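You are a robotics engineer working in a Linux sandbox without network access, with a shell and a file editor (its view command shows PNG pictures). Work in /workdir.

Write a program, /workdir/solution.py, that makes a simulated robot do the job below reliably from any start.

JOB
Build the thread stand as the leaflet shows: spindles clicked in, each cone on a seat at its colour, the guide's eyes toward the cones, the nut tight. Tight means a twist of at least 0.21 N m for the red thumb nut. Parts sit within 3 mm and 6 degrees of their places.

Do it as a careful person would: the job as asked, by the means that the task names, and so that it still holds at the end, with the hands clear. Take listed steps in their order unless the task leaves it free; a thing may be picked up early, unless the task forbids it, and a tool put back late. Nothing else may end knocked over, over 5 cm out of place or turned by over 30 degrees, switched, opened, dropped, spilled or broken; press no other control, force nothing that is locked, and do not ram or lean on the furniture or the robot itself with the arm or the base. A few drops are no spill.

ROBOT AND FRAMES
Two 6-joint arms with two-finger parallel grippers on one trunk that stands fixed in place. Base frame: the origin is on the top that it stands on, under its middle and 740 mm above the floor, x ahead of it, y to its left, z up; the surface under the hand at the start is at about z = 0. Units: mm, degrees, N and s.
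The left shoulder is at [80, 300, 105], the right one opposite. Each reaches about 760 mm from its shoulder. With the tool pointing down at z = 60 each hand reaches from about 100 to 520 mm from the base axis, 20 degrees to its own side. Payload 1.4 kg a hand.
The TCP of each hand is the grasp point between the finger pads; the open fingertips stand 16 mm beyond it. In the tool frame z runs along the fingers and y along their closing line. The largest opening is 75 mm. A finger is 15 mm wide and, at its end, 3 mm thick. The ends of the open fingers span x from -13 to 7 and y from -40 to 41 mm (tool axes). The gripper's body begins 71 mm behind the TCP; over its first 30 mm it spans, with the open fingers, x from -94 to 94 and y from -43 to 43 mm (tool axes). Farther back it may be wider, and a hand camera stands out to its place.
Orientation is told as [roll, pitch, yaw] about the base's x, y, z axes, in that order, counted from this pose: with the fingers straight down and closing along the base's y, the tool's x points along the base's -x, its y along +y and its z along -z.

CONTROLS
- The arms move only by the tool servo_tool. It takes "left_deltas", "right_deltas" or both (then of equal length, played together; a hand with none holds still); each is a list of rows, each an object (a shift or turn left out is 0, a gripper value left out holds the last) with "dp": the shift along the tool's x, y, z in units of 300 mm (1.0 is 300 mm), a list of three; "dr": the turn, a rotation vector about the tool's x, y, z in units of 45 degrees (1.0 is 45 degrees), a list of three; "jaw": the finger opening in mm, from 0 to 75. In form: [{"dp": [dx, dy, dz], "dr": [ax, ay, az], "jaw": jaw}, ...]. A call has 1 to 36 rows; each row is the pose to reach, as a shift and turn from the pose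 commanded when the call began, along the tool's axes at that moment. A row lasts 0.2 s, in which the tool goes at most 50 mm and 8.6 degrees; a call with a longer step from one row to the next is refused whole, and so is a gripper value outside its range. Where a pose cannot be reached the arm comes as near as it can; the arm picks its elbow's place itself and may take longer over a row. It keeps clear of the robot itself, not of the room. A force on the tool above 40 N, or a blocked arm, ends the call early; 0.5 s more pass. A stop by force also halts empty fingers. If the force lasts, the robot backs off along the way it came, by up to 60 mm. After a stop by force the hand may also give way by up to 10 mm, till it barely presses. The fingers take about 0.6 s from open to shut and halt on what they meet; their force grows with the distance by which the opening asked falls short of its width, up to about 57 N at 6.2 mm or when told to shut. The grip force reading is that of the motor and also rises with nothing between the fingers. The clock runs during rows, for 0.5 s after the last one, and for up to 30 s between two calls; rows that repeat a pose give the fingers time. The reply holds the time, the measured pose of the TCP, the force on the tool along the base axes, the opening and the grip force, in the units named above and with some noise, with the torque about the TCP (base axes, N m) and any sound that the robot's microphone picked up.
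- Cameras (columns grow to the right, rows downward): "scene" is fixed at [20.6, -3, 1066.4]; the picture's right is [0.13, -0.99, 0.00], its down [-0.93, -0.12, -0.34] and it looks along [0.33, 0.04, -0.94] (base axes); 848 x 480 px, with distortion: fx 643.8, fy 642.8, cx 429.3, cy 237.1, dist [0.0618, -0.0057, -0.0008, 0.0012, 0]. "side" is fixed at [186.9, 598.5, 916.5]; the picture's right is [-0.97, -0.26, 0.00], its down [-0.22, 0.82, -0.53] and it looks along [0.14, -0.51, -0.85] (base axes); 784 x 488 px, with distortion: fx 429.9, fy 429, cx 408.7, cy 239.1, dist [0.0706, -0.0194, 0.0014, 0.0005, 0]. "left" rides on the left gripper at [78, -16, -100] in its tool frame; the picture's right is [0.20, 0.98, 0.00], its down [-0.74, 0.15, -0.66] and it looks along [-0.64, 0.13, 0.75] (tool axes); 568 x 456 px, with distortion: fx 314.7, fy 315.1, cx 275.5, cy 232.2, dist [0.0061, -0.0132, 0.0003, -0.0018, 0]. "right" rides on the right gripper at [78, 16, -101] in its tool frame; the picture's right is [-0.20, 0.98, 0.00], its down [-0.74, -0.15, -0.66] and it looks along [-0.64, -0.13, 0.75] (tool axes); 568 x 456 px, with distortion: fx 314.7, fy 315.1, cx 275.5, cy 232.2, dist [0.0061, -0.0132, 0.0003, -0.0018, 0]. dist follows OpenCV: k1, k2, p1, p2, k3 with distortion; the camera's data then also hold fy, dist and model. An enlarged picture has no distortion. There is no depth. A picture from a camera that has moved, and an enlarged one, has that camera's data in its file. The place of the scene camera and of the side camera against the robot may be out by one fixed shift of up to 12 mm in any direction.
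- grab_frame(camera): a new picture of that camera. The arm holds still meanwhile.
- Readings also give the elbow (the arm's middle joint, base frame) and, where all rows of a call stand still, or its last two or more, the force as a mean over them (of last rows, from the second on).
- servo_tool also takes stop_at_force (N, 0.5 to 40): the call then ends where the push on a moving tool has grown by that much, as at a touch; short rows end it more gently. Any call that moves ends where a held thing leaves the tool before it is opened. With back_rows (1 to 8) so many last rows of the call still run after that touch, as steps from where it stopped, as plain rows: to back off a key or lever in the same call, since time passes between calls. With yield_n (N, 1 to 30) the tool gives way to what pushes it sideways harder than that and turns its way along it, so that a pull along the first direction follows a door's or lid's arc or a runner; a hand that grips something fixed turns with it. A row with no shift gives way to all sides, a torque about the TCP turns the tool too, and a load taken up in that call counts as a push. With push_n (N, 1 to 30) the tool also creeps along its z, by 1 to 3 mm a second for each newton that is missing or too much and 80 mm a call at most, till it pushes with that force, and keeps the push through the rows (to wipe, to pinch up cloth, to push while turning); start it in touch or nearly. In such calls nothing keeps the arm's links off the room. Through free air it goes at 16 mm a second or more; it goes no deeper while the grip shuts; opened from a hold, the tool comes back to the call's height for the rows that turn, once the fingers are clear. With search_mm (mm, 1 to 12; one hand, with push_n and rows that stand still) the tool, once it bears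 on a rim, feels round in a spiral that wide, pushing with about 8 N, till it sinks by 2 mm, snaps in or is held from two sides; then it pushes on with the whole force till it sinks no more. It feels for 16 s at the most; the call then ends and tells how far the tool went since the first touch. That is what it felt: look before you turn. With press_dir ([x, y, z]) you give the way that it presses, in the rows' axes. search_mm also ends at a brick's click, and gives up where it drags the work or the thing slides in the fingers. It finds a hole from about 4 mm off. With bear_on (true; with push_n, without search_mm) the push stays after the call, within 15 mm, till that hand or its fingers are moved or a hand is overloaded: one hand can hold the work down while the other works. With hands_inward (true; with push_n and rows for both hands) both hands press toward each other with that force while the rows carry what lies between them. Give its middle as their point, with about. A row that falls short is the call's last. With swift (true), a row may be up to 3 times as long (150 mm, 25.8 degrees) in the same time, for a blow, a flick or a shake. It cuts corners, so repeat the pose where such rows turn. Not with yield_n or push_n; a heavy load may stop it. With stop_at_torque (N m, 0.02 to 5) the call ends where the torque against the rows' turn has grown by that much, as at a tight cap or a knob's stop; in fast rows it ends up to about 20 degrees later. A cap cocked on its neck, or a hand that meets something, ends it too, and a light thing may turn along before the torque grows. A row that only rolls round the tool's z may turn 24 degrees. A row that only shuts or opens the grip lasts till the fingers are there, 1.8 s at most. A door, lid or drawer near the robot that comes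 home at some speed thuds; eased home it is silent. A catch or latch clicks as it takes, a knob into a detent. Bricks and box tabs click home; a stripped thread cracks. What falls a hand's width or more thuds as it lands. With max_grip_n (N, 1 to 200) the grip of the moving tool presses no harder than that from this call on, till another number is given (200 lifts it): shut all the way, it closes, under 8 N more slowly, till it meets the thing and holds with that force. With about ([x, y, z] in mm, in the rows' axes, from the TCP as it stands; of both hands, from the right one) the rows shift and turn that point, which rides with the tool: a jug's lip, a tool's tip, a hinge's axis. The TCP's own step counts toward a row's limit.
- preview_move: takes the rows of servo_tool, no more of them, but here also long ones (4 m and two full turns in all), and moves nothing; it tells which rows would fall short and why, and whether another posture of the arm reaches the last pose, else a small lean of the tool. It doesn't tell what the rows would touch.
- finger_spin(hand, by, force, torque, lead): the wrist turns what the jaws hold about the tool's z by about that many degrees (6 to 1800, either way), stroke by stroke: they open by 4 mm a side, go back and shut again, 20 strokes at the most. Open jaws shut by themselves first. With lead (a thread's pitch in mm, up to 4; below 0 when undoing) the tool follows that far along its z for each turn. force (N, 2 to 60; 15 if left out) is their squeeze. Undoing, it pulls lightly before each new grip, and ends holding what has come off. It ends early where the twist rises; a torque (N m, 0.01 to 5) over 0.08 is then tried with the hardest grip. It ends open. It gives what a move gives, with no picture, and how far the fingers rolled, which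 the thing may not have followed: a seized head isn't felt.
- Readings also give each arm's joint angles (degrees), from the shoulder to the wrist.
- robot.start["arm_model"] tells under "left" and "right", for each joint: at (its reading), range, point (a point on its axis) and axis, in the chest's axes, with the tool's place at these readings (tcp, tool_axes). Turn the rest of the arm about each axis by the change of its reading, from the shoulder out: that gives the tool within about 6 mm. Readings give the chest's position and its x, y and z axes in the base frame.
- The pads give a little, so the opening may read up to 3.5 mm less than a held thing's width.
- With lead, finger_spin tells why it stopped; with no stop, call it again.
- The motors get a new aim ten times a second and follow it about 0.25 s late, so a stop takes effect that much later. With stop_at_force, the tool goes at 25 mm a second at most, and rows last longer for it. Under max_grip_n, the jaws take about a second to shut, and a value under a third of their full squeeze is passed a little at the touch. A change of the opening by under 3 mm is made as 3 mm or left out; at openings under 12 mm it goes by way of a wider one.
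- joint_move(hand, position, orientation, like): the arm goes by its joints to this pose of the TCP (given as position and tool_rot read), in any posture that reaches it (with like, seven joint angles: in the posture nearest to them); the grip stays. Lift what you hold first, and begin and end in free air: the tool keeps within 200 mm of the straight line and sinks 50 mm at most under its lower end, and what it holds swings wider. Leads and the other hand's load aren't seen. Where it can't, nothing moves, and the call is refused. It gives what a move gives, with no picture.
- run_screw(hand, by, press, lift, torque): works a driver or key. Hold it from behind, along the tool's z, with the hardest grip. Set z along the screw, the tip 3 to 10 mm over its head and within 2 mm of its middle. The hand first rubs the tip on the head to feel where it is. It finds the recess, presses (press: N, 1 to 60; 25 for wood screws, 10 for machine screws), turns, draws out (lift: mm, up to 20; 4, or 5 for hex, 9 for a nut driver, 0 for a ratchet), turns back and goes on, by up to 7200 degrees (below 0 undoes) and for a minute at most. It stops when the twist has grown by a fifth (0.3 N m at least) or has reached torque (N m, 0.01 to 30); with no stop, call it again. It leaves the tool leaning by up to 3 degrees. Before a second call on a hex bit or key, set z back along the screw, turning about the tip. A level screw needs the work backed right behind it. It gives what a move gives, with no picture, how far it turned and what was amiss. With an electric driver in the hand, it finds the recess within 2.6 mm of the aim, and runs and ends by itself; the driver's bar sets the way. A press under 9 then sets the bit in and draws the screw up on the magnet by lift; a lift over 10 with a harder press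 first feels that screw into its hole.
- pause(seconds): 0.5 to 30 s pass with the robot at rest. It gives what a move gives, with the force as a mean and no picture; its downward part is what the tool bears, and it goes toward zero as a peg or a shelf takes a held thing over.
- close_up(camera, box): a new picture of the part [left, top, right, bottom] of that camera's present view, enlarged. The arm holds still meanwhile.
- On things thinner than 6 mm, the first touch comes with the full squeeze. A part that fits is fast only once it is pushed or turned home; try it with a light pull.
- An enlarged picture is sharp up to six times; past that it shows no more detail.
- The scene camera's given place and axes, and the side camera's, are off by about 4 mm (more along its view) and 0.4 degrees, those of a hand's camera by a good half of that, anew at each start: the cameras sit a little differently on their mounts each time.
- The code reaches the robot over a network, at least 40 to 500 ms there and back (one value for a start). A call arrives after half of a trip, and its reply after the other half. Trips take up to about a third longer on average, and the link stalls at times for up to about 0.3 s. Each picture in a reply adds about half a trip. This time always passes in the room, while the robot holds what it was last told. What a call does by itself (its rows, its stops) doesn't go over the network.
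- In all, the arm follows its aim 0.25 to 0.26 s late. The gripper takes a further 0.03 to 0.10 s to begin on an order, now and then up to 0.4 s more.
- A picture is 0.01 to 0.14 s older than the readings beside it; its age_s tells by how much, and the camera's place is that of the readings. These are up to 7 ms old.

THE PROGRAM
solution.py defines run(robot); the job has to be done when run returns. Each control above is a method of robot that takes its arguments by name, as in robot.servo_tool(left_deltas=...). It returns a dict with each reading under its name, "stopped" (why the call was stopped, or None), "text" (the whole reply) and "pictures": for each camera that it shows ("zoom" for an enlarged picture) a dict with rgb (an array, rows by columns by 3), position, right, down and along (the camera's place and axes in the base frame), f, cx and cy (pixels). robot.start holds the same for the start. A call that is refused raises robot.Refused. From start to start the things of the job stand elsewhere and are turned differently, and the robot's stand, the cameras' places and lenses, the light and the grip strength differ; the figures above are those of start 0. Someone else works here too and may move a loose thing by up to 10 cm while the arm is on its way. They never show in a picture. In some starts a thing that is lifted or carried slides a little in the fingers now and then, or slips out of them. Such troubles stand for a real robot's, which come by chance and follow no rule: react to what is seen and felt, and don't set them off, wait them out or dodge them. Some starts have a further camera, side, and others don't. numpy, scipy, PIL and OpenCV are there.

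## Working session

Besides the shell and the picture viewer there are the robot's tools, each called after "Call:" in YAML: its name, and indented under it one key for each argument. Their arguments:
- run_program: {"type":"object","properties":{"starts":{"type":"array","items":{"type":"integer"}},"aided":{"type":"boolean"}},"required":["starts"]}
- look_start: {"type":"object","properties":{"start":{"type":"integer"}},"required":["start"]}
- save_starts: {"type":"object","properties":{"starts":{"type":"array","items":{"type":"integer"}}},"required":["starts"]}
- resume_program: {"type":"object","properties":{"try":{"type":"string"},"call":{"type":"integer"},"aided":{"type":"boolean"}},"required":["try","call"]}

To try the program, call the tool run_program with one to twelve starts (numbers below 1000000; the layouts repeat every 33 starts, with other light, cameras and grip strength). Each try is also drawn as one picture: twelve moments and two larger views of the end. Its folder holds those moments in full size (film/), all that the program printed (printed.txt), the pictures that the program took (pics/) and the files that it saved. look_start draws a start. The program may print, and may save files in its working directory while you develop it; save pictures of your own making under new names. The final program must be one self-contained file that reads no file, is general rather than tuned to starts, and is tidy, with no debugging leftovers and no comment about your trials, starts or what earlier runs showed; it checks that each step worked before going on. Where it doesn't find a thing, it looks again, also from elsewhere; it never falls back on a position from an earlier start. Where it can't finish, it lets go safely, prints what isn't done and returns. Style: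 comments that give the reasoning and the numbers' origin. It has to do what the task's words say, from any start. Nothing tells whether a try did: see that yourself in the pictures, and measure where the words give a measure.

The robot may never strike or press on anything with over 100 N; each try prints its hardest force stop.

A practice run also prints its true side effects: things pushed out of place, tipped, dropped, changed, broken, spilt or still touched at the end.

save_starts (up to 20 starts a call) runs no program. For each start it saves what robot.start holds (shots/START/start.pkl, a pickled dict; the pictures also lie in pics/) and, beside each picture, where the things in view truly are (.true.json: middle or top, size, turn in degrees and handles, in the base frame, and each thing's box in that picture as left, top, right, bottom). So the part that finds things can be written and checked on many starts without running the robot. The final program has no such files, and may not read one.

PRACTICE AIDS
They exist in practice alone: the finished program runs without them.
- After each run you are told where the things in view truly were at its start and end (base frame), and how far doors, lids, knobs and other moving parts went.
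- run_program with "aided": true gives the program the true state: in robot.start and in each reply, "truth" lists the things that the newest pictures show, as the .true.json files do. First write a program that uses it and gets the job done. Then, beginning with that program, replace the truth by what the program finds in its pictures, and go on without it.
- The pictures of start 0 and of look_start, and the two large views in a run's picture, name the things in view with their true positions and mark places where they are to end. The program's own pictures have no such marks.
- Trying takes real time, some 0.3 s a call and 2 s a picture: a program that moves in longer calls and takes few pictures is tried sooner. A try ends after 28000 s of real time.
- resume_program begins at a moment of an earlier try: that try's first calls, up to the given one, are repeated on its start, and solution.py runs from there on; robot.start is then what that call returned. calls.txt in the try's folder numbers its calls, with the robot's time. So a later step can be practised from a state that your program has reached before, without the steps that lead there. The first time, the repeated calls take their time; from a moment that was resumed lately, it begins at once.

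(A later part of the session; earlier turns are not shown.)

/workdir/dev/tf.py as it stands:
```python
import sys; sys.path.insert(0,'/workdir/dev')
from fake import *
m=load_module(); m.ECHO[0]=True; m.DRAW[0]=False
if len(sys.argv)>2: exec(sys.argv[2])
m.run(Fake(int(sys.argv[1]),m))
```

```bash
cd /workdir; cat src/30_vision.py; cat src/85_nut.py | head -40
```

```text
# ----------------------------------------------------------------------------------------------
# Vision: shapes are laid over the pictures and moved till their edges meet the pictures' edges.
# ----------------------------------------------------------------------------------------------
MATCH = 0.42  # the least share of an outline on edges; chance gives up to a third, a sharp picture 0.9


def camera_pose(picture):
    axes = np.stack([picture["right"], picture["down"], picture["along"]], 1)
    return pose(Rotation.from_matrix(axes).as_rotvec(), picture["position"])


class Lens:
    def __init__(self, picture):
        self.focal = np.array([picture["f"], picture.get("fy", picture["f"])])
        # cx and cy count from the picture's corner, array indices from the first pixel's middle.
        self.centre = np.array([picture["cx"], picture["cy"]]) - 0.5
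        self.dist = picture.get("dist", np.zeros(5))
        self.size = np.array(picture["rgb"].shape[1::-1])

    def project(self, local):
        depth = np.maximum(local[..., 2], 1e-3)
        x, y = np.clip(local[..., 0] / depth, -3, 3), np.clip(local[..., 1] / depth, -3, 3)
        k1, k2, p1, p2 = self.dist[:4]
        r2 = np.minimum(x * x + y * y, 2.5)
        gain = 1 + k1 * r2 + k2 * r2 * r2
        return np.stack([x * gain + 2 * p1 * x * y + p2 * (r2 + 2 * x * x),
                         y * gain + p1 * (r2 + 2 * y * y) + 2 * p2 * x * y], -1) * self.focal + self.centre

    def holds(self, pixels, border=3):
        return ((pixels > border) & (pixels < self.size - 1 - border)).all(-1)


class View:
    """A picture, its camera (a Thing without shape), and the things that may block the sight."""

    def __init__(self, picture, camera, blockers=()):
        self.lens, self.camera, self.blockers = Lens(picture), camera, list(blockers)
        self.image = cv2.GaussianBlur(picture["rgb"].astype(np.float32), (0, 0), 0.7)
        self.maps, self.ignored = {}, np.zeros(self.image.shape[:2], np.uint8)

    def project(self, points):
        T = self.camera.T
        return self.lens.project((points - T[:3, 3]) @ T[:3, :3])

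    def scale(self, point):
        """Pixels to the mm at this point."""
        T = self.camera.T
        return self.lens.focal[0] / max((point - T[:3, 3]) @ T[:3, 2], 30)

    def sample(self, pixels, image=None):
        pixels = pixels.astype(np.float32)
        return cv2.remap(self.image if image is None else image, pixels[..., 0], pixels[..., 1],
                         cv2.INTER_LINEAR, borderMode=cv2.BORDER_REPLICATE)

    def sees(self, points, others=()):
        pixels = self.project(points)
        seen = self.lens.holds(pixels) & (apply(inv(self.camera.T), points)[:, 2] > 0)
        seen[seen] = self.ignored[tuple(pixels[seen].astype(int).T[::-1])] == 0
        seen[seen] = ~hidden(points[seen], self.camera.T[:3, 3], [*self.blockers, *others])
        return seen

    def ignore(self, things, ignored=1):
        """Leaves out the pixels that show these things, and three more all round."""
        for thing in things:
            for solid in thing.shape.solids:
                hull = cv2.convexHull(self.project(apply(thing.T, solid.corners)).astype(np.int32))
                cv2.fillConvexPoly(self.ignored, hull, ignored)
                cv2.polylines(self.ignored, [hull], True, ignored, 7)

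    def outline(self, thing, others=(), whole=False):
        """The thing's visible edge samples: points, pixels, outward normals and inner colours."""
        rows = thing.shape.edges(apply(inv(thing.T), self.camera.T[:3, 3]))
        if not whole:
            rows = rows[self.sees(apply(thing.T, rows[:, :3]), [o for o in others if o is not thing])]
        points = apply(thing.T, rows[:, :3])
        pixels = self.project(points)
        along, outward = (self.project(apply(thing.T, rows[:, :3] + 0.2 * rows[:, k:k + 3])) - pixels
                          for k in (3, 6))
        normals = unit(along)[:, ::-1] * (-1, 1)
        breadth = (normals * outward).sum(1) / (0.2 * self.scale(thing.middle()))
        # A face that is seen edge-on does not show its colour.
        keep = whole | (np.abs(breadth) > 0.18) | ~rows[:, 9:].any(1)
        return points[keep], pixels[keep], (normals * np.sign(breadth + 1e-9)[:, None])[keep], rows[keep, 9:]

    def find_edges(self, pixels, normals, colours, reach):
        """For each sample, how many pixels outward its edge lies; NaN where there is none."""
        steps = np.arange(-reach - 1, reach + 1.01, 0.5)
        rays = pixels[:, None] + normals[:, None] * steps[:, None]
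        sideways = (normals[:, ::-1] * (-1, 1))[:, None]
        profile = sum(self.sample(rays + sideways * k) for k in (-1.5, 0, 1.5)) / 3
        fall = profile[:, :-2] - profile[:, 2:]
        strength = np.where(colours.any(1)[:, None], np.einsum("nsc,nc->ns", fall, colours),
                            np.linalg.norm(fall, axis=2) / 3 ** 0.5)
        before, here, after = strength[:, :-2], strength[:, 1:-1], strength[:, 2:]
        steps = steps[2:-2]
        # 2.5 grey levels to the pixel stand clear of the cameras' grain.
        merit = ((here >= after) & (here > before) & (here > 2.5)) * np.sqrt(np.abs(here))
        merit = merit * np.exp(-(steps / reach) ** 2)
        pick = np.arange(len(pixels)), merit.argmax(1)
        bend = np.minimum(before[pick] - 2 * here[pick] + after[pick], -1e-6)
        offset = steps[pick[1]] + 0.25 * (before[pick] - after[pick]) / bend
        return np.where(merit[pick] > 0, offset, np.nan)

    def edge_maps(self, slack):
        """For eight directions: is there such an edge within slack pixels (0 to 1)?"""
        if slack not in self.maps:
            smooth = cv2.GaussianBlur(self.image, (0, 0), 1.0)
            gx, gy = (cv2.Sobel(smooth, cv2.CV_32F, i, 1 - i) / 8 for i in (1, 0))
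            total = np.sqrt((gx * gx + gy * gy).mean(2)) + 1e-6
            disc = cv2.getStructuringElement(cv2.MORPH_ELLIPSE, (2 * slack + 1,) * 2)
            maps = []
            for a in np.arange(8) * np.pi / 8:
                across = np.sqrt(((gx * float(np.cos(a)) + gy * float(np.sin(a))) ** 2).mean(2))
                found = (across / total) ** 8 * across ** 2 / (across ** 2 + 2.5 ** 2)
                maps.append(cv2.GaussianBlur(cv2.dilate(found, disc), (0, 0), 0.5 + slack / 2))
            self.maps[slack] = np.array(maps, np.float16)
        return self.maps[slack]


def hidden(points, eye, things):
    """Which points lie behind one of the things, with 1.5 mm to spare round their outlines."""
    result = np.zeros(len(points), bool)
    rays = unit(eye - points)
    for thing in things:
        offset = thing.middle() - eye
        near = np.flatnonzero(~result & (offset @ offset - (rays @ offset) ** 2 < (thing.size() / 2 + 3) ** 2))
        if len(near):
            # The rays start a little off the points, so that a thing does not hide what stands on it.
            back = inv(thing.T)
            result[near] = (thing.shape.hides(apply(back, points[near] + 6 * rays[near]), apply(back, eye), 1.5)
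                            | (thing.shape.gap(apply(back, points[near] + 2 * rays[near])) < -0.5))
    return result


def sweep(views, thing, turns, reach, step, others=(), axes=np.eye(3)[:2]):
    """Moves a thing to the best of many poses: each of the turns (poses in the thing's frame),
    shifted by up to reach along the axes. Returns the share of its outline that found edges."""
    ticks = np.arange(-(reach // step), reach // step + 1) * step
    shifts = np.array(list(itertools.product(ticks, repeat=len(axes)))) @ np.asarray(axes)
    best = (-1.0, thing.T)
    for T in [thing.T @ change for change in turns]:
        total, count = np.zeros(len(shifts)), 0
        for view in views:
            points, _, normals, _ = view.outline(thing.at(T), [o for o in others if o is not thing])
            keep = slice(None, None, len(points) // 120 + 1)
            points, normals = points[keep], normals[keep]
            if len(points) < 10:
                continue
            maps = view.edge_maps(int(np.ceil(0.5 * step * view.scale(points.mean(0)))))
            bins = np.round(np.arctan2(normals[:, 1], normals[:, 0]) / np.pi * 8).astype(int) % 8
            pixels = view.project(points + shifts[:, None])
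            u, v = np.moveaxis(np.clip(pixels + 0.5, 0, view.lens.size - 1).astype(int), -1, 0)
            total += np.where(view.lens.holds(pixels), maps[bins, v, u], 0.25).sum(1, float)
            count += len(points)
        # Where the edges leave a choice, as along a bar, the smaller shift wins.
        scores = total / max(count, 1) - 0.02 * (shifts ** 2).sum(1) / reach ** 2
        if scores.max() > best[0]:
            best = (scores.max(), shift(shifts[scores.argmax()]) @ T)
    thing.T = best[1]
    return best[0]


def home_in(views, thing, reach, others):
    """Sweeps a thing that lies on the table by up to reach mm, and a long one through as much
    of a turn at its ends. The bar's long edges fit anywhere along it, so that way is tried farther."""
    angles = np.arange(-3, 4) * 0.5 * reach / thing.size() if thing.size() > 90 else [0]
    sweep(views, thing, inv(thing.T) @ [nudged(thing.T, np.r_[UP * angle, 0, 0, 0]) for angle in angles],
          reach, max(reach / 6, 1), others)
    if thing.shape is BAR:
        sweep(views, thing, KEYED, 8 * reach, 2, others, [unit(thing.T[:3, 0] * (1, 1, 0))])


def across_sight(view, point):
    """Two directions square to the line of sight."""
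    ray = unit(point - view.camera.T[:3, 3])
    first = unit(np.cross(view.camera.T[:3, 1], ray))
    return np.array([first, np.cross(ray, first)])


def align(views, things, point, reach, others):
    """Finds each thing in each picture by itself, then shifts things and cameras to agree."""
    free = [t for t in (*things, *(view.camera for view in views)) if t.cov is not None]
    H, g = block_diag(*(inv(t.cov[3:, 3:]) for t in free)), np.zeros(3 * len(free))
    for view, thing in itertools.product(views, things):
        trial, across = thing.at(thing.T), across_sight(view, point)
        rest = [t for t in (*things, *others) if t is not thing]
        if len(view.outline(thing, rest)[0]) > 25 and sweep([view], trial, KEYED, reach, 0.7, rest, across) > 0.4:
            J = np.hstack([across * ((t is thing) - (t is view.camera)) for t in free])
            H += J.T @ J / 0.5 ** 2
            g += J.T @ across @ (trial.T - thing.T)[:3, 3] / 0.5 ** 2
    for t, step in zip(free, np.linalg.solve(H, g).reshape(-1, 3)):
        t.T = shift(step) @ t.T


def fit(views, things, reach=2.5, others=(), priors=None):
    """Moves the things and cameras that have a covariance till the edges agree.

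    reach is how far off (mm) they may be at first. priors gives the poses that the covariances
    refer to, where these differ from the present ones. Each thing gets its support (the share of
    its visible samples that lie on an edge) and seen (their number); all get a posterior."""
    free = [t for t in dict.fromkeys([*things, *(v.camera for v in views)]) if t.cov is not None]
    slot = {t: slice(6 * i, 6 * i + 6) for i, t in enumerate(free)}
    prior = {t: (priors or {}).get(t, t.T) for t in free}
    size = 6 * len(free) + len(views)
    bloom = np.zeros(len(views))  # a camera's blur widens bright things by a part of a pixel
    for share in (1, 0.7, 0.45, 0.3, 0.15, 0):
        matches = []
        for k, view in enumerate(views):
            for thing in things:
                points, pixels, normals, colours = view.outline(thing, [*things, *others])
                if len(points):
                    scale = view.scale(points.mean(0))
                    span = max(share * reach * scale, 1.5 + 0.15 * scale)
                    offsets = view.find_edges(pixels, normals, colours, span)
                    matches.append((k, thing, apply(inv(thing.T), points), normals,
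                                    (pixels * normals).sum(1) + offsets, colours.sum(1), span, scale))
        for _ in range(3):
            H, g = np.zeros((size, size)), np.zeros(size)
            H[6 * len(free):, 6 * len(free):] = np.eye(len(views)) / 0.3 ** 2
            g[6 * len(free):] = bloom / 0.3 ** 2
            for t in free:
                H[slot[t], slot[t]] = inv(t.cov)
                g[slot[t]] = inv(t.cov) @ twist_between(prior[t], t.T)
            tally = {thing: np.zeros(2) for thing in things}
            for k, thing, local, normals, goal, polarity, span, scale in matches:
                view, points = views[k], apply(thing.T, local)
                miss = (view.project(points) * normals).sum(1) + bloom[k] * polarity - goal
                miss, found = np.nan_to_num(miss), np.isfinite(miss)
                tally[thing] += (found & (np.abs(miss) < 0.8 + 0.15 * scale)).sum(), len(miss)
                eye, axes = view.camera.T[:3, 3], view.camera.T[:3, :3]
                seen = (points - eye) @ axes
                pull = np.c_[normals, -(normals * seen[:, :2]).sum(1) / seen[:, 2]] @ axes.T
                pull *= view.lens.focal[0] / seen[:, 2:]
                J = np.zeros((len(points), size))
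                J[:, 6 * len(free) + k] = polarity
                for t, sign in ((thing, 1), (view.camera, -1)):
                    if t in slot:
                        J[:, slot[t]] = sign * np.c_[np.cross(points - t.T[:3, 3], pull), pull]
                # Neighbouring samples err alike, so each counts for less than its 0.2 px scatter.
                weight = found / (1 + (miss / (0.3 * span)) ** 2) ** 2 / (0.6 + 0.15 * scale) ** 2
                H += J.T @ (J * weight[:, None])
                g += J.T @ (miss * weight)
            step = -np.linalg.solve(H, g)
            for t in free:
                t.T = nudged(t.T, step[slot[t]])
            bloom += step[6 * len(free):]
    for thing in things:
        thing.seen = int(tally[thing][0])
        thing.support = tally[thing][0] / max(tally[thing][1], 1)
    for t in free:
        t.posterior = inv(H)[slot[t], slot[t]]


# ----------------------------------------------------------------------------------------------
# The nut. No wrist can point straight down at that height, so the tilted hand swings round the
# stud, stroke by stroke. The thread is right-handed, with a pitch of 1 mm.
# ----------------------------------------------------------------------------------------------
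TIGHT = 0.21 + 0.14  # N m: the job's twist, and a margin for what the joints' friction hides
MAST_PLAY = 4  # degrees each way, for 14 mm in a socket of 15
AJAR = 44  # the opening that clears the nut's corners on the way back


def stroke_span(cell, arm, grip, nut):
    """The widest span of headings (degrees, low to high) through which a grip can turn the nut."""
    headings = np.arange(0, 360, 5)
    q = arm.joints_for(np.stack([nut.T @ shift(0, 0, h) @ turn(2, headings * DEG) @ grip.pose for h in (1, 9)], 1))
    free = joint_room(q).min(1) > 4
    if free.any():
        free[free] = cell.room(arm, q[free, 0], AJAR, cell.standing(nut)) > 2.5
    # Two rounds, as a span may pass zero.
    runs = [list(run) for is_free, run in itertools.groupby(range(2 * len(free)), lambda k: free[k % len(free)])
            if is_free]
    widest = max(runs, key=len, default=[0])
    # Strokes of over 90 degrees would save little.
    spare = max(5 * (widest[-1] - widest[0]) - 90, 0) / 2
    return 5 * widest[0] + spare, 5 * widest[-1] - spare


def sight_nut(view, nut, bar, others):
    """Measures the bar, which may have turned in its play, and then the nut on the stud above it.
    Returns both as seen."""
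    seen_bar, seen_nut = bar.at(bar.T), nut.at(nut.T)
    sweep([view], seen_bar, turn(2, np.arange(-12, 12.1) * DEG), 4, 1, [*others, seen_nut])
    seen_bar.cov = spread(seen_bar.T, (0.3, 0.3, 3), (2, 2, 1.5))
    fit([view], [seen_bar], 2, [*others, seen_nut])
    seen_nut.T = seen_bar.T @ shift(0, 0, 12 + 7)
    sweep([view], seen_nut, KEYED, 9, 0.5, [*others, seen_bar], [UP])
    seen_nut.cov = spread(seen_nut.T, (1, 1, 0.01), (0.4, 0.4, 3))
    fit([view], [seen_nut], 2, [*others, seen_bar])
    note("nut", [view], [seen_nut, seen_bar], apply(inv(seen_bar.T), seen_nut.T[:3, 3]) - 12 * UP)
    if seen_bar.support < MATCH:
```

```bash
cd /workdir; ls -t /tmp/w | head -30; ls -t dev | head -20; cat dev/ed.py dev/st.py dev/dryall.sh
```

```text
sol_14107.py
sol_14104.py
a2.py
sol_14086.py
b5.py
fits.pkl
sol_14068.py
b4.py
sol_14050.py
b3.py
sol_14032.py
b2.py
b1a.txt
cams_033_start42.pkl
cams_034_start45.pkl
b1b.txt
cams_033_start80.pkl
cams_033_start90.pkl
cams_034_start54.pkl
cams_033_start39.pkl
cams_034_start75.pkl
cams_034_start113.pkl
cams_034_start55.pkl
cams_034_start50.pkl
sol_14010.py
sol_14009.py
b1.py
sol_13990.py
a7.py
sol_13909.py
x17.py
m1.png
moved.py
fakepatch.py
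x16.py
m6.png
m7.png
drops.py
x15.py
x14.py
devtools.py
ed.py
st.py
m2.png
dryall.sh
x11.py
sc9.py
sc8.py
sc7.py
def sub(f,a,b):
    p='/workdir/src/'+f; s=open(p).read(); assert s.count(a)==1,(f,a,s.count(a)); open(p,'w').write(s.replace(a,b))
def between(f,a,b,new):
    p='/workdir/src/'+f; s=open(p).read(); assert s.count(a)==1,(f,a,s.count(a)); i=s.index(a); j=s.index(b,i) if b else len(s); open(p,'w').write(s[:i]+new+s[j:])
"""Offline access to the states and pictures of full runs."""
import sys; sys.path.insert(0,'/workdir/dev')
from off import *
import re
def module(): 
    m=build('xlib.py'); m.DRAW[0]=False; return m
def states(run): return sorted(int(re.findall(r'state_(\d+)',f)[0]) for f in glob.glob(f'/workdir/runs/{run}/state_*.pkl'))
def cell_at(m,run,n,first=None):
    R=Replay(run); R.start=[e for e in R.log if e.get('n',1e9)<=n and 'left_position' in e['reply']][-1]['reply']
    c=m.load_state(R,run,n,first); R.i=[i for i,e in enumerate(R.log) if e.get('n')==n][0]+1; return c
def views_of(m,run,only=None):
    st=pickle.load(open(f'/workdir/runs/{run}/state_{states(run)[0]}.pkl','rb'))
    return run_views(m,run,[a['errors'] for a in st['arms']],only)[1]
#!/bin/bash
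# dryall.sh starts...
cd /workdir; python3 dev/build.py dev/xlib.py dev/x11.py; cd /tmp/w
printf '%s\n' "$@" | xargs -P2 -I{} sh -c 'mkdir -p d{}; cd d{}; OMP_NUM_THREADS=1 python3 /workdir/dev/tf.py {} "exec(open(\"/workdir/dev/fakepatch.py\").read())" > dry.txt 2>&1'
for n in "$@"; do echo "$n: $(grep -E '^\[[0-9]+\] (PLAN|strokes)' d$n/dry.txt | sed -E "s/^\[[0-9]+\] PLAN //; s/(teal|pink|yellow|purple|black) cone/c/; s/spindle/sp/; s/seat/se/; s/\('(.)[a-z]*', [0-9]+, ([0-9]+)\)/\1\2/g; s/([0-9]\.[0-9])[0-9]/\1/g; s/[][]//g; s/^[0-9]+ (strokes .)[a-z]* ([0-9.]+) ([0-9.]+).*/\1 \2 \3/" | tr '\n' '|') $(grep -E '^(Trouble|fitted|Giving|calls|[A-Za-z]*Error)' d$n/dry.txt | cut -c1-90 | uniq | tr '\n' ' ')"; done
```

```bash
cd /workdir; cat /tmp/w/b5.py; echo ------; cat /tmp/w/b4.py; echo -----; cat /tmp/w/b1.py; echo ----; cat /tmp/w/a2.py; cat dev/xlib.py dev/x11.py dev/devtools.py
```

```text
exec(open('/tmp/w/b2.py').read().split('tot={}')[0])
def frames(v,e,foot,q,way):
    phi,k,kind=v
    bias=lambda q:(e[:6]+e[17:23]*m.gravity(m.links(foot,q))+e[23:29]*way)*DEG
    T0=m.links(foot,q)[-1]
    p=m.solve_joints(foot,m.shift(phi*e[6:9])@T0); p=np.where(np.isfinite(p),p,q)
    T=m.links(foot@m.pose((*e[9:11]*DEG,0),(1-phi)*e[6:9]),p+bias(p))[-1]
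    T[...,:3,3]=T0[...,:3,3]+k*(T[...,:3,3]-T0[...,:3,3])
    if kind=='tool': T=m.links(foot@m.pose((*e[9:11]*DEG,0),(1-phi)*e[6:9]),(lambda p:p+bias(p))(m.solve_joints(foot,m.shift(phi*e[6:9])@T0@m.shift(e[29:32]))))[-1]@m.shift(-e[29:32])
    return T
tot={}; E={}
V=[(0,1,''),(0.35,1,''),(0,.85,''),(0,1.15,''),(1,.85,''),(1,.7,''),(0,1,'tool'),(1,1,'tool')]
for f in sorted(glob.glob('/tmp/w/cams_*.pkl')):
    D=pickle.load(open(f,'rb')); run=f[12:-4]
    for name in('left','right'):
        rows=[r for r in D['rows'] if r['arm']==name and r['sup']>0.8 and r['seen']>150]; foot,mount=rows[0]['foot'],rows[0]['mount']
        true=np.array([r['true'] for r in rows]); way=np.array([r['way'] for r in rows])
        W=np.array([np.linalg.cholesky(np.linalg.inv(r['post']+m.spread(r['true'],[.08]*3,[.4]*3))).T for r in rows])
        q=np.array([m.solve_joints(foot,r['cam']@m.inv(mount)) for r in rows]); sd=np.r_[m.ERRORS[:,1],15,15,15]; sd[6:9]=15; sd[:6]=2.5; mu=np.r_[m.ERRORS[:,0],0,0,0]; mu[21]=.5; sd[21]=.2
        for v in V:
            def res(x):
                e=mu+sd*x
                return np.nan_to_num(np.r_[np.einsum('nij,nj->ni',W,m.twist_between(true,np.nan_to_num(frames(v,e,foot,q,way))@m.shift(e[11:14])@mount@m.pose(e[14:17]*DEG))).ravel(),x])
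            try: s=least_squares(res,np.zeros(32),loss='cauchy',f_scale=3)
            except Exception as x: print(run,name,v,x); continue
            tot.setdefault(v,[]).append(round(s.cost)); E.setdefault(v,[]).append(mu+sd*s.x)
for v in V: print(v,sum(tot[v]),tot[v])
for v in V[-2:]: print(np.array(E[v])[:,[3,6,29,30,31]].T)
------
exec(open('/tmp/w/b2.py').read().split('tot={}')[0])
def frames(phi,e,foot,q,way):
    bias=lambda q:(e[:6]+e[17:23]*m.gravity(m.links(foot,q))+e[23:29]*way)*DEG
    p=m.solve_joints(foot,m.shift(phi*e[6:9])@m.links(foot,q)[-1]); p=np.where(np.isfinite(p),p,q)
    return m.links(foot@m.pose((*e[9:11]*DEG,0),(1-phi)*e[6:9]),p+bias(p))[-1]
tot={}; fits={}
for f in sorted(glob.glob('/tmp/w/cams_*.pkl')):
    D=pickle.load(open(f,'rb')); run=f[12:-4]; start=pickle.load(open(f'/workdir/runs/{run}/log.pkl','rb'))['start']
    for name in('left','right'):
        rows=[r for r in D['rows'] if r['arm']==name and r['sup']>0.8 and r['seen']>150]; foot,mount=rows[0]['foot'],rows[0]['mount']
        true=np.array([r['true'] for r in rows]); way=np.array([r['way'] for r in rows])
        W=np.array([np.linalg.cholesky(np.linalg.inv(r['post']+m.spread(r['true'],[.08]*3,[.4]*3))).T for r in rows])
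        q=np.array([m.solve_joints(foot,r['cam']@m.inv(mount)) for r in rows]); sd=m.ERRORS[:,1].copy(); sd[6:9]=15; sd[:6]=2.5
        for phi in (-0.5,0,0.5,1):
            def res(x):
                e=m.ERRORS[:,0]+sd*x
                return np.r_[np.einsum('nij,nj->ni',W,m.twist_between(true,frames(phi,e,foot,q,way)@m.shift(e[11:14])@mount@m.pose(e[14:17]*DEG))).ravel(),x]
            s=least_squares(res,np.zeros(29),loss='cauchy',f_scale=3); tot[phi]=tot.get(phi,0)+s.cost
            fits[run,name,phi]=(m.ERRORS[:,0]+sd*s.x,foot,np.array(start[name+'_position']))
print(tot); pickle.dump(fits,open('/tmp/w/fits.pkl','wb'))
for phi in (0,0.5):
    F=[(k,v) for k,v in fits.items() if k[2]==phi]; E=np.array([v[0] for k,v in F])
    print('mean',E.mean(0).round(2).tolist()); print('sd',E.std(0).round(2).tolist())
    for name,place in [('start',None),*[(p,p) for p in ((300,0,130),(400,0,130),(350,0,50),(350,0,0),(350,-100,100),(350,100,100),(450,0,50))]]:
        errs=[]
        for k,(e,foot,p0) in F:
            P=p0 if place is None else np.array([place[0],foot[1,3]+np.sign(foot[1,3])*place[1],place[2]]); T=m.shift(P)@m.TOOL_DOWN
            errs.append(frames(phi,e,foot,m.solve_joints(foot,T),0)[:3,3]-P)
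        print(phi,name,'mean',np.mean(errs,0),'sd',np.std(errs,0))
-----
import sys; sys.path.insert(0,'/workdir/dev')
from st import *
import json
m=module()
def truth(s):
    out=[]
    for f in glob.glob(f'/workdir/shots/{s%33}/**/*.true.json',recursive=True):
        d=json.load(open(f)); d=d if isinstance(d,list) else d.get('things',d)
        for t in d:
            if not any(t['name']==u['name'] and np.allclose(t['centre'],u['centre'],atol=2) for u in out): out.append(t)
    return out
for run in sys.argv[1:]:
    s=int(run.split('start')[1]); tr=truth(s); n0=states(run)[0]; c=cell_at(m,run,n0)
    pairs=[]
    for t in c.things:
        key={'base':'thread stand base','seat':'grey cone seat'}.get(t.name,t.name.replace(' cone',' thread cone'))
        cand=[u for u in tr if u['name']==key and np.linalg.norm(u['centre'][:2]-t.T[:2,3])<35]
        if cand: pairs.append((t,np.array(cand[0]['centre'][:2])))
    A=np.array([t.T[:2,3] for t,_ in pairs]); B=np.array([b for _,b in pairs]); a,b=A-A.mean(0),B-B.mean(0)
    ang=np.arctan2((a[:,0]*b[:,1]-a[:,1]*b[:,0]).sum(),(a*b).sum()); G=m.shift(*B.mean(0),0)@m.turn(2,ang)@m.shift(*-A.mean(0),0)
    res=np.linalg.norm(m.apply(G,np.c_[A,0*A[:,0]])[:,:2]-B,axis=1)
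    for t in c.things: t.T=G@t.T
    for t,b in pairs: t.T[:2,3]=b; t.T[2,3]=0; t.cov=None
    known=[t for t,_ in pairs]; rest=[t for t in c.things if t not in known]
    st=pickle.load(open(f'/workdir/runs/{run}/state_{n0}.pkl','rb'))
    R=Replay(run); cc=m.Cell(R); rows=[]; views=[]
    for a_,s_ in zip(cc.arms,st['arms']): a_.errors=s_['errors']
    for e in R.log:
        if 'refused' in e: continue
        if e['n']>n0: break
        if 'left_position' in e['reply']: cc.reply=e['reply']; [a_.update() for a_ in cc.arms]
        if e['reply']['pictures'] and e['args']['camera'] in('left','right'):
            arm=cc.arms[e['args']['camera']=='right']; p=list(R.reply(e)['pictures'].values())[0]
            v=m.View(p,m.Thing(arm.name,None,G@arm.tcp()@arm.lens_mount()),[t.at(G@t.T) for t in cc.blockers(arm)])
            views.append(v); rows.append(dict(n=e['n'],arm=arm.name,q=arm.q.copy(),way=arm.way.copy(),mount=arm.mount,foot=arm.foot,cam=m.camera_pose(p),model=v.camera.T.copy(),has='left_position' in e['reply']))
    base=c.things[0]
    for reach in (8,4,2.5):
        for v in views: v.camera.cov=m.spread(v.camera.T,[1.5]*3,[12]*3)
        base.cov=m.spread(base.T,(.01,.01,.5),(.3,.3,.01)); m.fit(views,known,reach,rest)
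    base.cov=None
    for v,r in zip(views,rows):
        v.camera.cov=m.spread(v.camera.T,[3]*3,[20]*3); m.fit([v],known,2,rest); r['true']=v.camera.T; r['post']=v.camera.posterior; r['seen']=sum(t.seen for t in known); r['sup']=r['seen']/max(sum(t.seen/max(t.support,1e-3) for t in known),1)
    pickle.dump(dict(rows=rows,errors=[s_['errors'] for s_ in st['arms']],G=G),open(f'/tmp/w/cams_{run}.pkl','wb'))
    print(run,len(pairs),'gauge',G[:2,3].round(1),round(ang/m.DEG,2),'res',res.round(1),'sup',np.round([r['sup'] for r in rows],1).min(),rows[0]['has'],rows[0]['foot'][:3,3],rows[-1]['foot'][:3,3],flush=True)
----
import sys; sys.path.insert(0,'/workdir/dev')
from st import *
m=module(); np.set_printoptions(precision=2,suppress=True,linewidth=200)
for run in sys.argv[1:]:
    R=Replay(run); c=m.Cell(R); out={}; moved={}
    for e in R.log:
        if 'refused' in e: continue
        if 'left_position' in e['reply']:
            c.reply=e['reply']; [a.update() for a in c.arms]
            for a in c.arms: moved[a]=len(e['args'].get(a.name+'_deltas',[]))
        if e['reply']['pictures'] and e['args']['camera'] in ('left','right'):
            a=c.arms[e['args']['camera']=='right']; p=list(e['reply']['pictures'].values())[0]
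            T=m.links(a.foot,a.q)[-1]; t=(m.inv(T)@m.camera_pose(p))[:3,3]-a.mount[:3,3]
            out.setdefault((a.name,'rest' if not moved[a] else 'short' if moved[a]<8 else 'long'),[]).append(t)
    for k in sorted(out): print(run,k,len(out[k]),np.mean(out[k],0),np.std(out[k],0))
def from_truth(t):
    shape = {'thread stand base': BASE, 'grey cone seat': SEAT, 'square mast': MAST, 'thread guide bar': BAR, 'steel spindle': SPINDLE}.get(t['name'], CONE if 'cone' in t['name'] else NUT)
    name = {BASE: 'base', SEAT: 'seat', MAST: 'mast', BAR: 'bar', SPINDLE: 'spindle', NUT: 'nut'}.get(shape, t['name'].split()[0] + ' cone')
    T = level(*t['centre'][:2], t['foot_top_z'][0], t['yaw'] * DEG)
    if shape is BAR: T = T @ shift(0, 12.7, 0)
    return Thing(name, shape, T)
def truth_world(truth, leaflet=(566, 83, -94.5), nut=None):
    things = [from_truth(t) for t in truth if 'spindle' not in t['name']]
    things.sort(key=lambda t: t.name != 'base')
    mast = [t for t in things if t.name == 'mast'][0]; x, y = mast.T[:2, 3]
    things += [Thing('spindle', SPINDLE, level(x, y + 42 * k, 9)) for k in range(5, 0, -1)]
    things.append(Thing('rack', RACK, level(x, y + 105, 0, -90 * DEG)))
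    things.append(Thing('leaflet', LEAFLET, level(*leaflet[:2], 0, leaflet[2] * DEG)))
    if nut and not [t for t in things if t.name == 'nut']: things.append(Thing('nut', NUT, level(*nut)))
    return things
def save_state(cell, name):
    idx = lambda t: None if t is None else cell.things.index(t)
    st = dict(n=SPY.n, tables=cell.tables, colours=getattr(cell, 'colours', None), things=[(t.name, t.T, t.site and (idx(t.site.target), t.site.pose, t.site.depth)) for t in cell.things],
              arms=[dict(errors=a.errors, aim=a.aim, way=a.way, mount=a.mount, in_hand=a.in_hand, hold=a.hold, held=idx(a.held)) for a in cell.arms])
    pickle.dump(st, open(f'state_{SPY.n}.pkl', 'wb')); say('STATE', name, f'clock {SPY.clock:.0f}')
def checkpoint(cell, name): save_state(cell, name)
def shape_named(n): return CONE if 'cone' in n else dict(base=BASE, seat=SEAT, mast=MAST, bar=BAR, spindle=SPINDLE, nut=NUT, rack=RACK, rest=REST, leaflet=LEAFLET)[n]
def load_state(robot, run, n, first=None):
    st = pickle.load(open(f'/workdir/runs/{run}/state_{n}.pkl', 'rb')); first = pickle.load(open(f'/workdir/runs/{first or run}/log.pkl', 'rb'))['start']
    now = robot.start; robot.start = first; cell = CELL[0] = Cell(robot); cell.reply = now; cell.unknown = []; robot.n = n
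    cell.things = [Thing(n, shape_named(n), T) for n, T, _ in st['things']]; cell.tables = st['tables']; cell.colours = st['colours']
    for t, (_, _, s) in zip(cell.things, st['things']): t.site = s and Site(cell.things[s[0]], *s[1:])
    for a, s in zip(cell.arms, st['arms']):
        a.q = solve_joints(a.foot, a.read_pose()); h = s.pop('held'); a.__dict__.update(s); a.held = None if h is None else cell.things[h]
    return cell
def named(cell, n): return [t for t in cell.things if t.name == n]
_run, _Cell, _ready = run, Cell, get_ready
def get_ready(cell):
    CELL[0] = cell; DRAW[0] = False
    cell.colours = ready(cell); DRAW[0] = type(cell.robot.r).__name__ != "Fake"; save_state(cell, 'ready'); return cell.colours
ready = _ready
def body(robot):
    try: _run(robot)
    finally: print('fitted', sum(bool(t.site) for t in CELL[0].things))
def run(robot): dev_run(robot, body)


# ---- development only ----
import os, pickle, time, traceback
np.set_printoptions(precision=2, suppress=True, linewidth=200)
class Spy:
    def __init__(s, robot):
        s.r = robot; s.start = robot.start; s.Refused = robot.Refused; s.log = []; s.n = 0; s.clock = 0
    def __getattr__(s, name):
        def f(**k):
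            t = time.time()
            try: r = getattr(s.r, name)(**k)
            except s.Refused as e:
                s.log.append(dict(name=name, args=k, refused=str(e))); raise
            s.n += 1; s.clock = r.get('clock', s.clock)
            lite = dict(r); lite['pictures'] = {c: {a: b for a, b in p.items() if a != 'rgb'} for c, p in r.get('pictures', {}).items()}
            s.log.append(dict(name=name, args=k, reply=lite, n=s.n, dt=time.time() - t))
            for l in r['text'].split('\n'):
                if l and name not in ('close_up', 'grab_frame') and not l.startswith(('clock', 'left_', 'right_', 'chest', 'left joints', 'right joints', 'truth')): say('   |', l[:200])
            if r.get('truth') and r.get('pictures'): say('   truth', *[f"{t['name'].split()[-1]} {np.round(t['centre'], 1)} yaw {t.get('yaw', 0):.1f};" for t in r['truth'] if t['name'].split()[-1] in WATCHED])
            return r
        return f
WATCHED = ('nut', 'bar', 'mast', 'base')
SPY = None; NOTE_N = [0]; LINES = []; DRAW = [True]
def say(*a):
    LINES.append(f'[{SPY.n if SPY else 0}] ' + ' '.join(str(x) for x in a))
    if ECHO[0]: print(LINES[-1])
ECHO = [False]
def overlay(view, things, others=()):
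    im = np.ascontiguousarray(np.clip(view.image, 0, 255).astype(np.uint8)[..., ::-1])
    for t in things:
        pts, px, nr, col = view.outline(t, [*things, *others])
        if not len(pts): continue
        sc = view.scale(pts.mean(0)); off = view.find_edges(px, nr, col, 1.5 + 0.15 * sc)
        for p, o in zip(px, off):
            cv2.circle(im, (int(round(p[0] * 8)), int(round(p[1] * 8))), 8, (0, 255, 0) if abs(o) < 0.8 + 0.15 * sc else (0, 0, 255), -1, cv2.LINE_AA, 3)
    return im
def note(*a):
    out = []; views = things = None
    for x in a:
        if isinstance(x, list) and x and isinstance(x[0], View): views = x
        elif isinstance(x, list) and x and isinstance(x[0], Thing):
            things = x; out += [f'<{t.name} {t.T[:3, 3].round(1)} lean {lean_of(t.T) / DEG:.1f} yaw {yaw_of(t.T) / DEG:.1f} sup {getattr(t, "support", -1):.2f}/{getattr(t, "seen", -1)}>' for t in x]
        elif isinstance(x, np.ndarray) and x.shape == (6,) and np.abs(x[:3]).max() < 0.5: out.append(f'rot{(x[:3] / DEG).round(2)} mm{x[3:].round(2)}')
        elif isinstance(x, (float, np.floating)): out.append(f'{x:.2f}')
        else: out.append(x)
    if views and things and DRAW[0]:
        NOTE_N[0] += 1; os.makedirs('ov', exist_ok=True)
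        ims = [overlay(v, things, [t for t in CELL[0].things if all(np.abs(t.T - u.T).max() > 8 or t.shape is not u.shape for u in things)] if CELL[0] else ()) for v in views]; H = max(i.shape[0] for i in ims)
        name = f'ov_{NOTE_N[0]:03d}.jpg'
        cv2.imwrite(name, np.hstack([np.pad(i, ((0, H - i.shape[0]), (0, 2), (0, 0))) for i in ims]), [1, 85]); out.append(name)
    say(*out)
CELL = [None]
def truth_things(start):
    return start.get('truth', [])
def dev_run(robot, body):
    global SPY
    SPY = Spy(robot); t0 = time.time(); c0 = time.process_time()
    try: body(SPY)
    except Exception:
        say(traceback.format_exc()); print(traceback.format_exc()[-900:])
    finally:
        start = dict(robot.start)
        pickle.dump(dict(start=start, log=SPY.log), open('log.pkl', 'wb'))
        open('notes.txt', 'w').write('\n'.join(LINES) + '\n')
        print(f'calls {SPY.n} clock {SPY.clock:.0f} real {time.time() - t0:.0f} cpu {time.process_time() - c0:.0f}')
```

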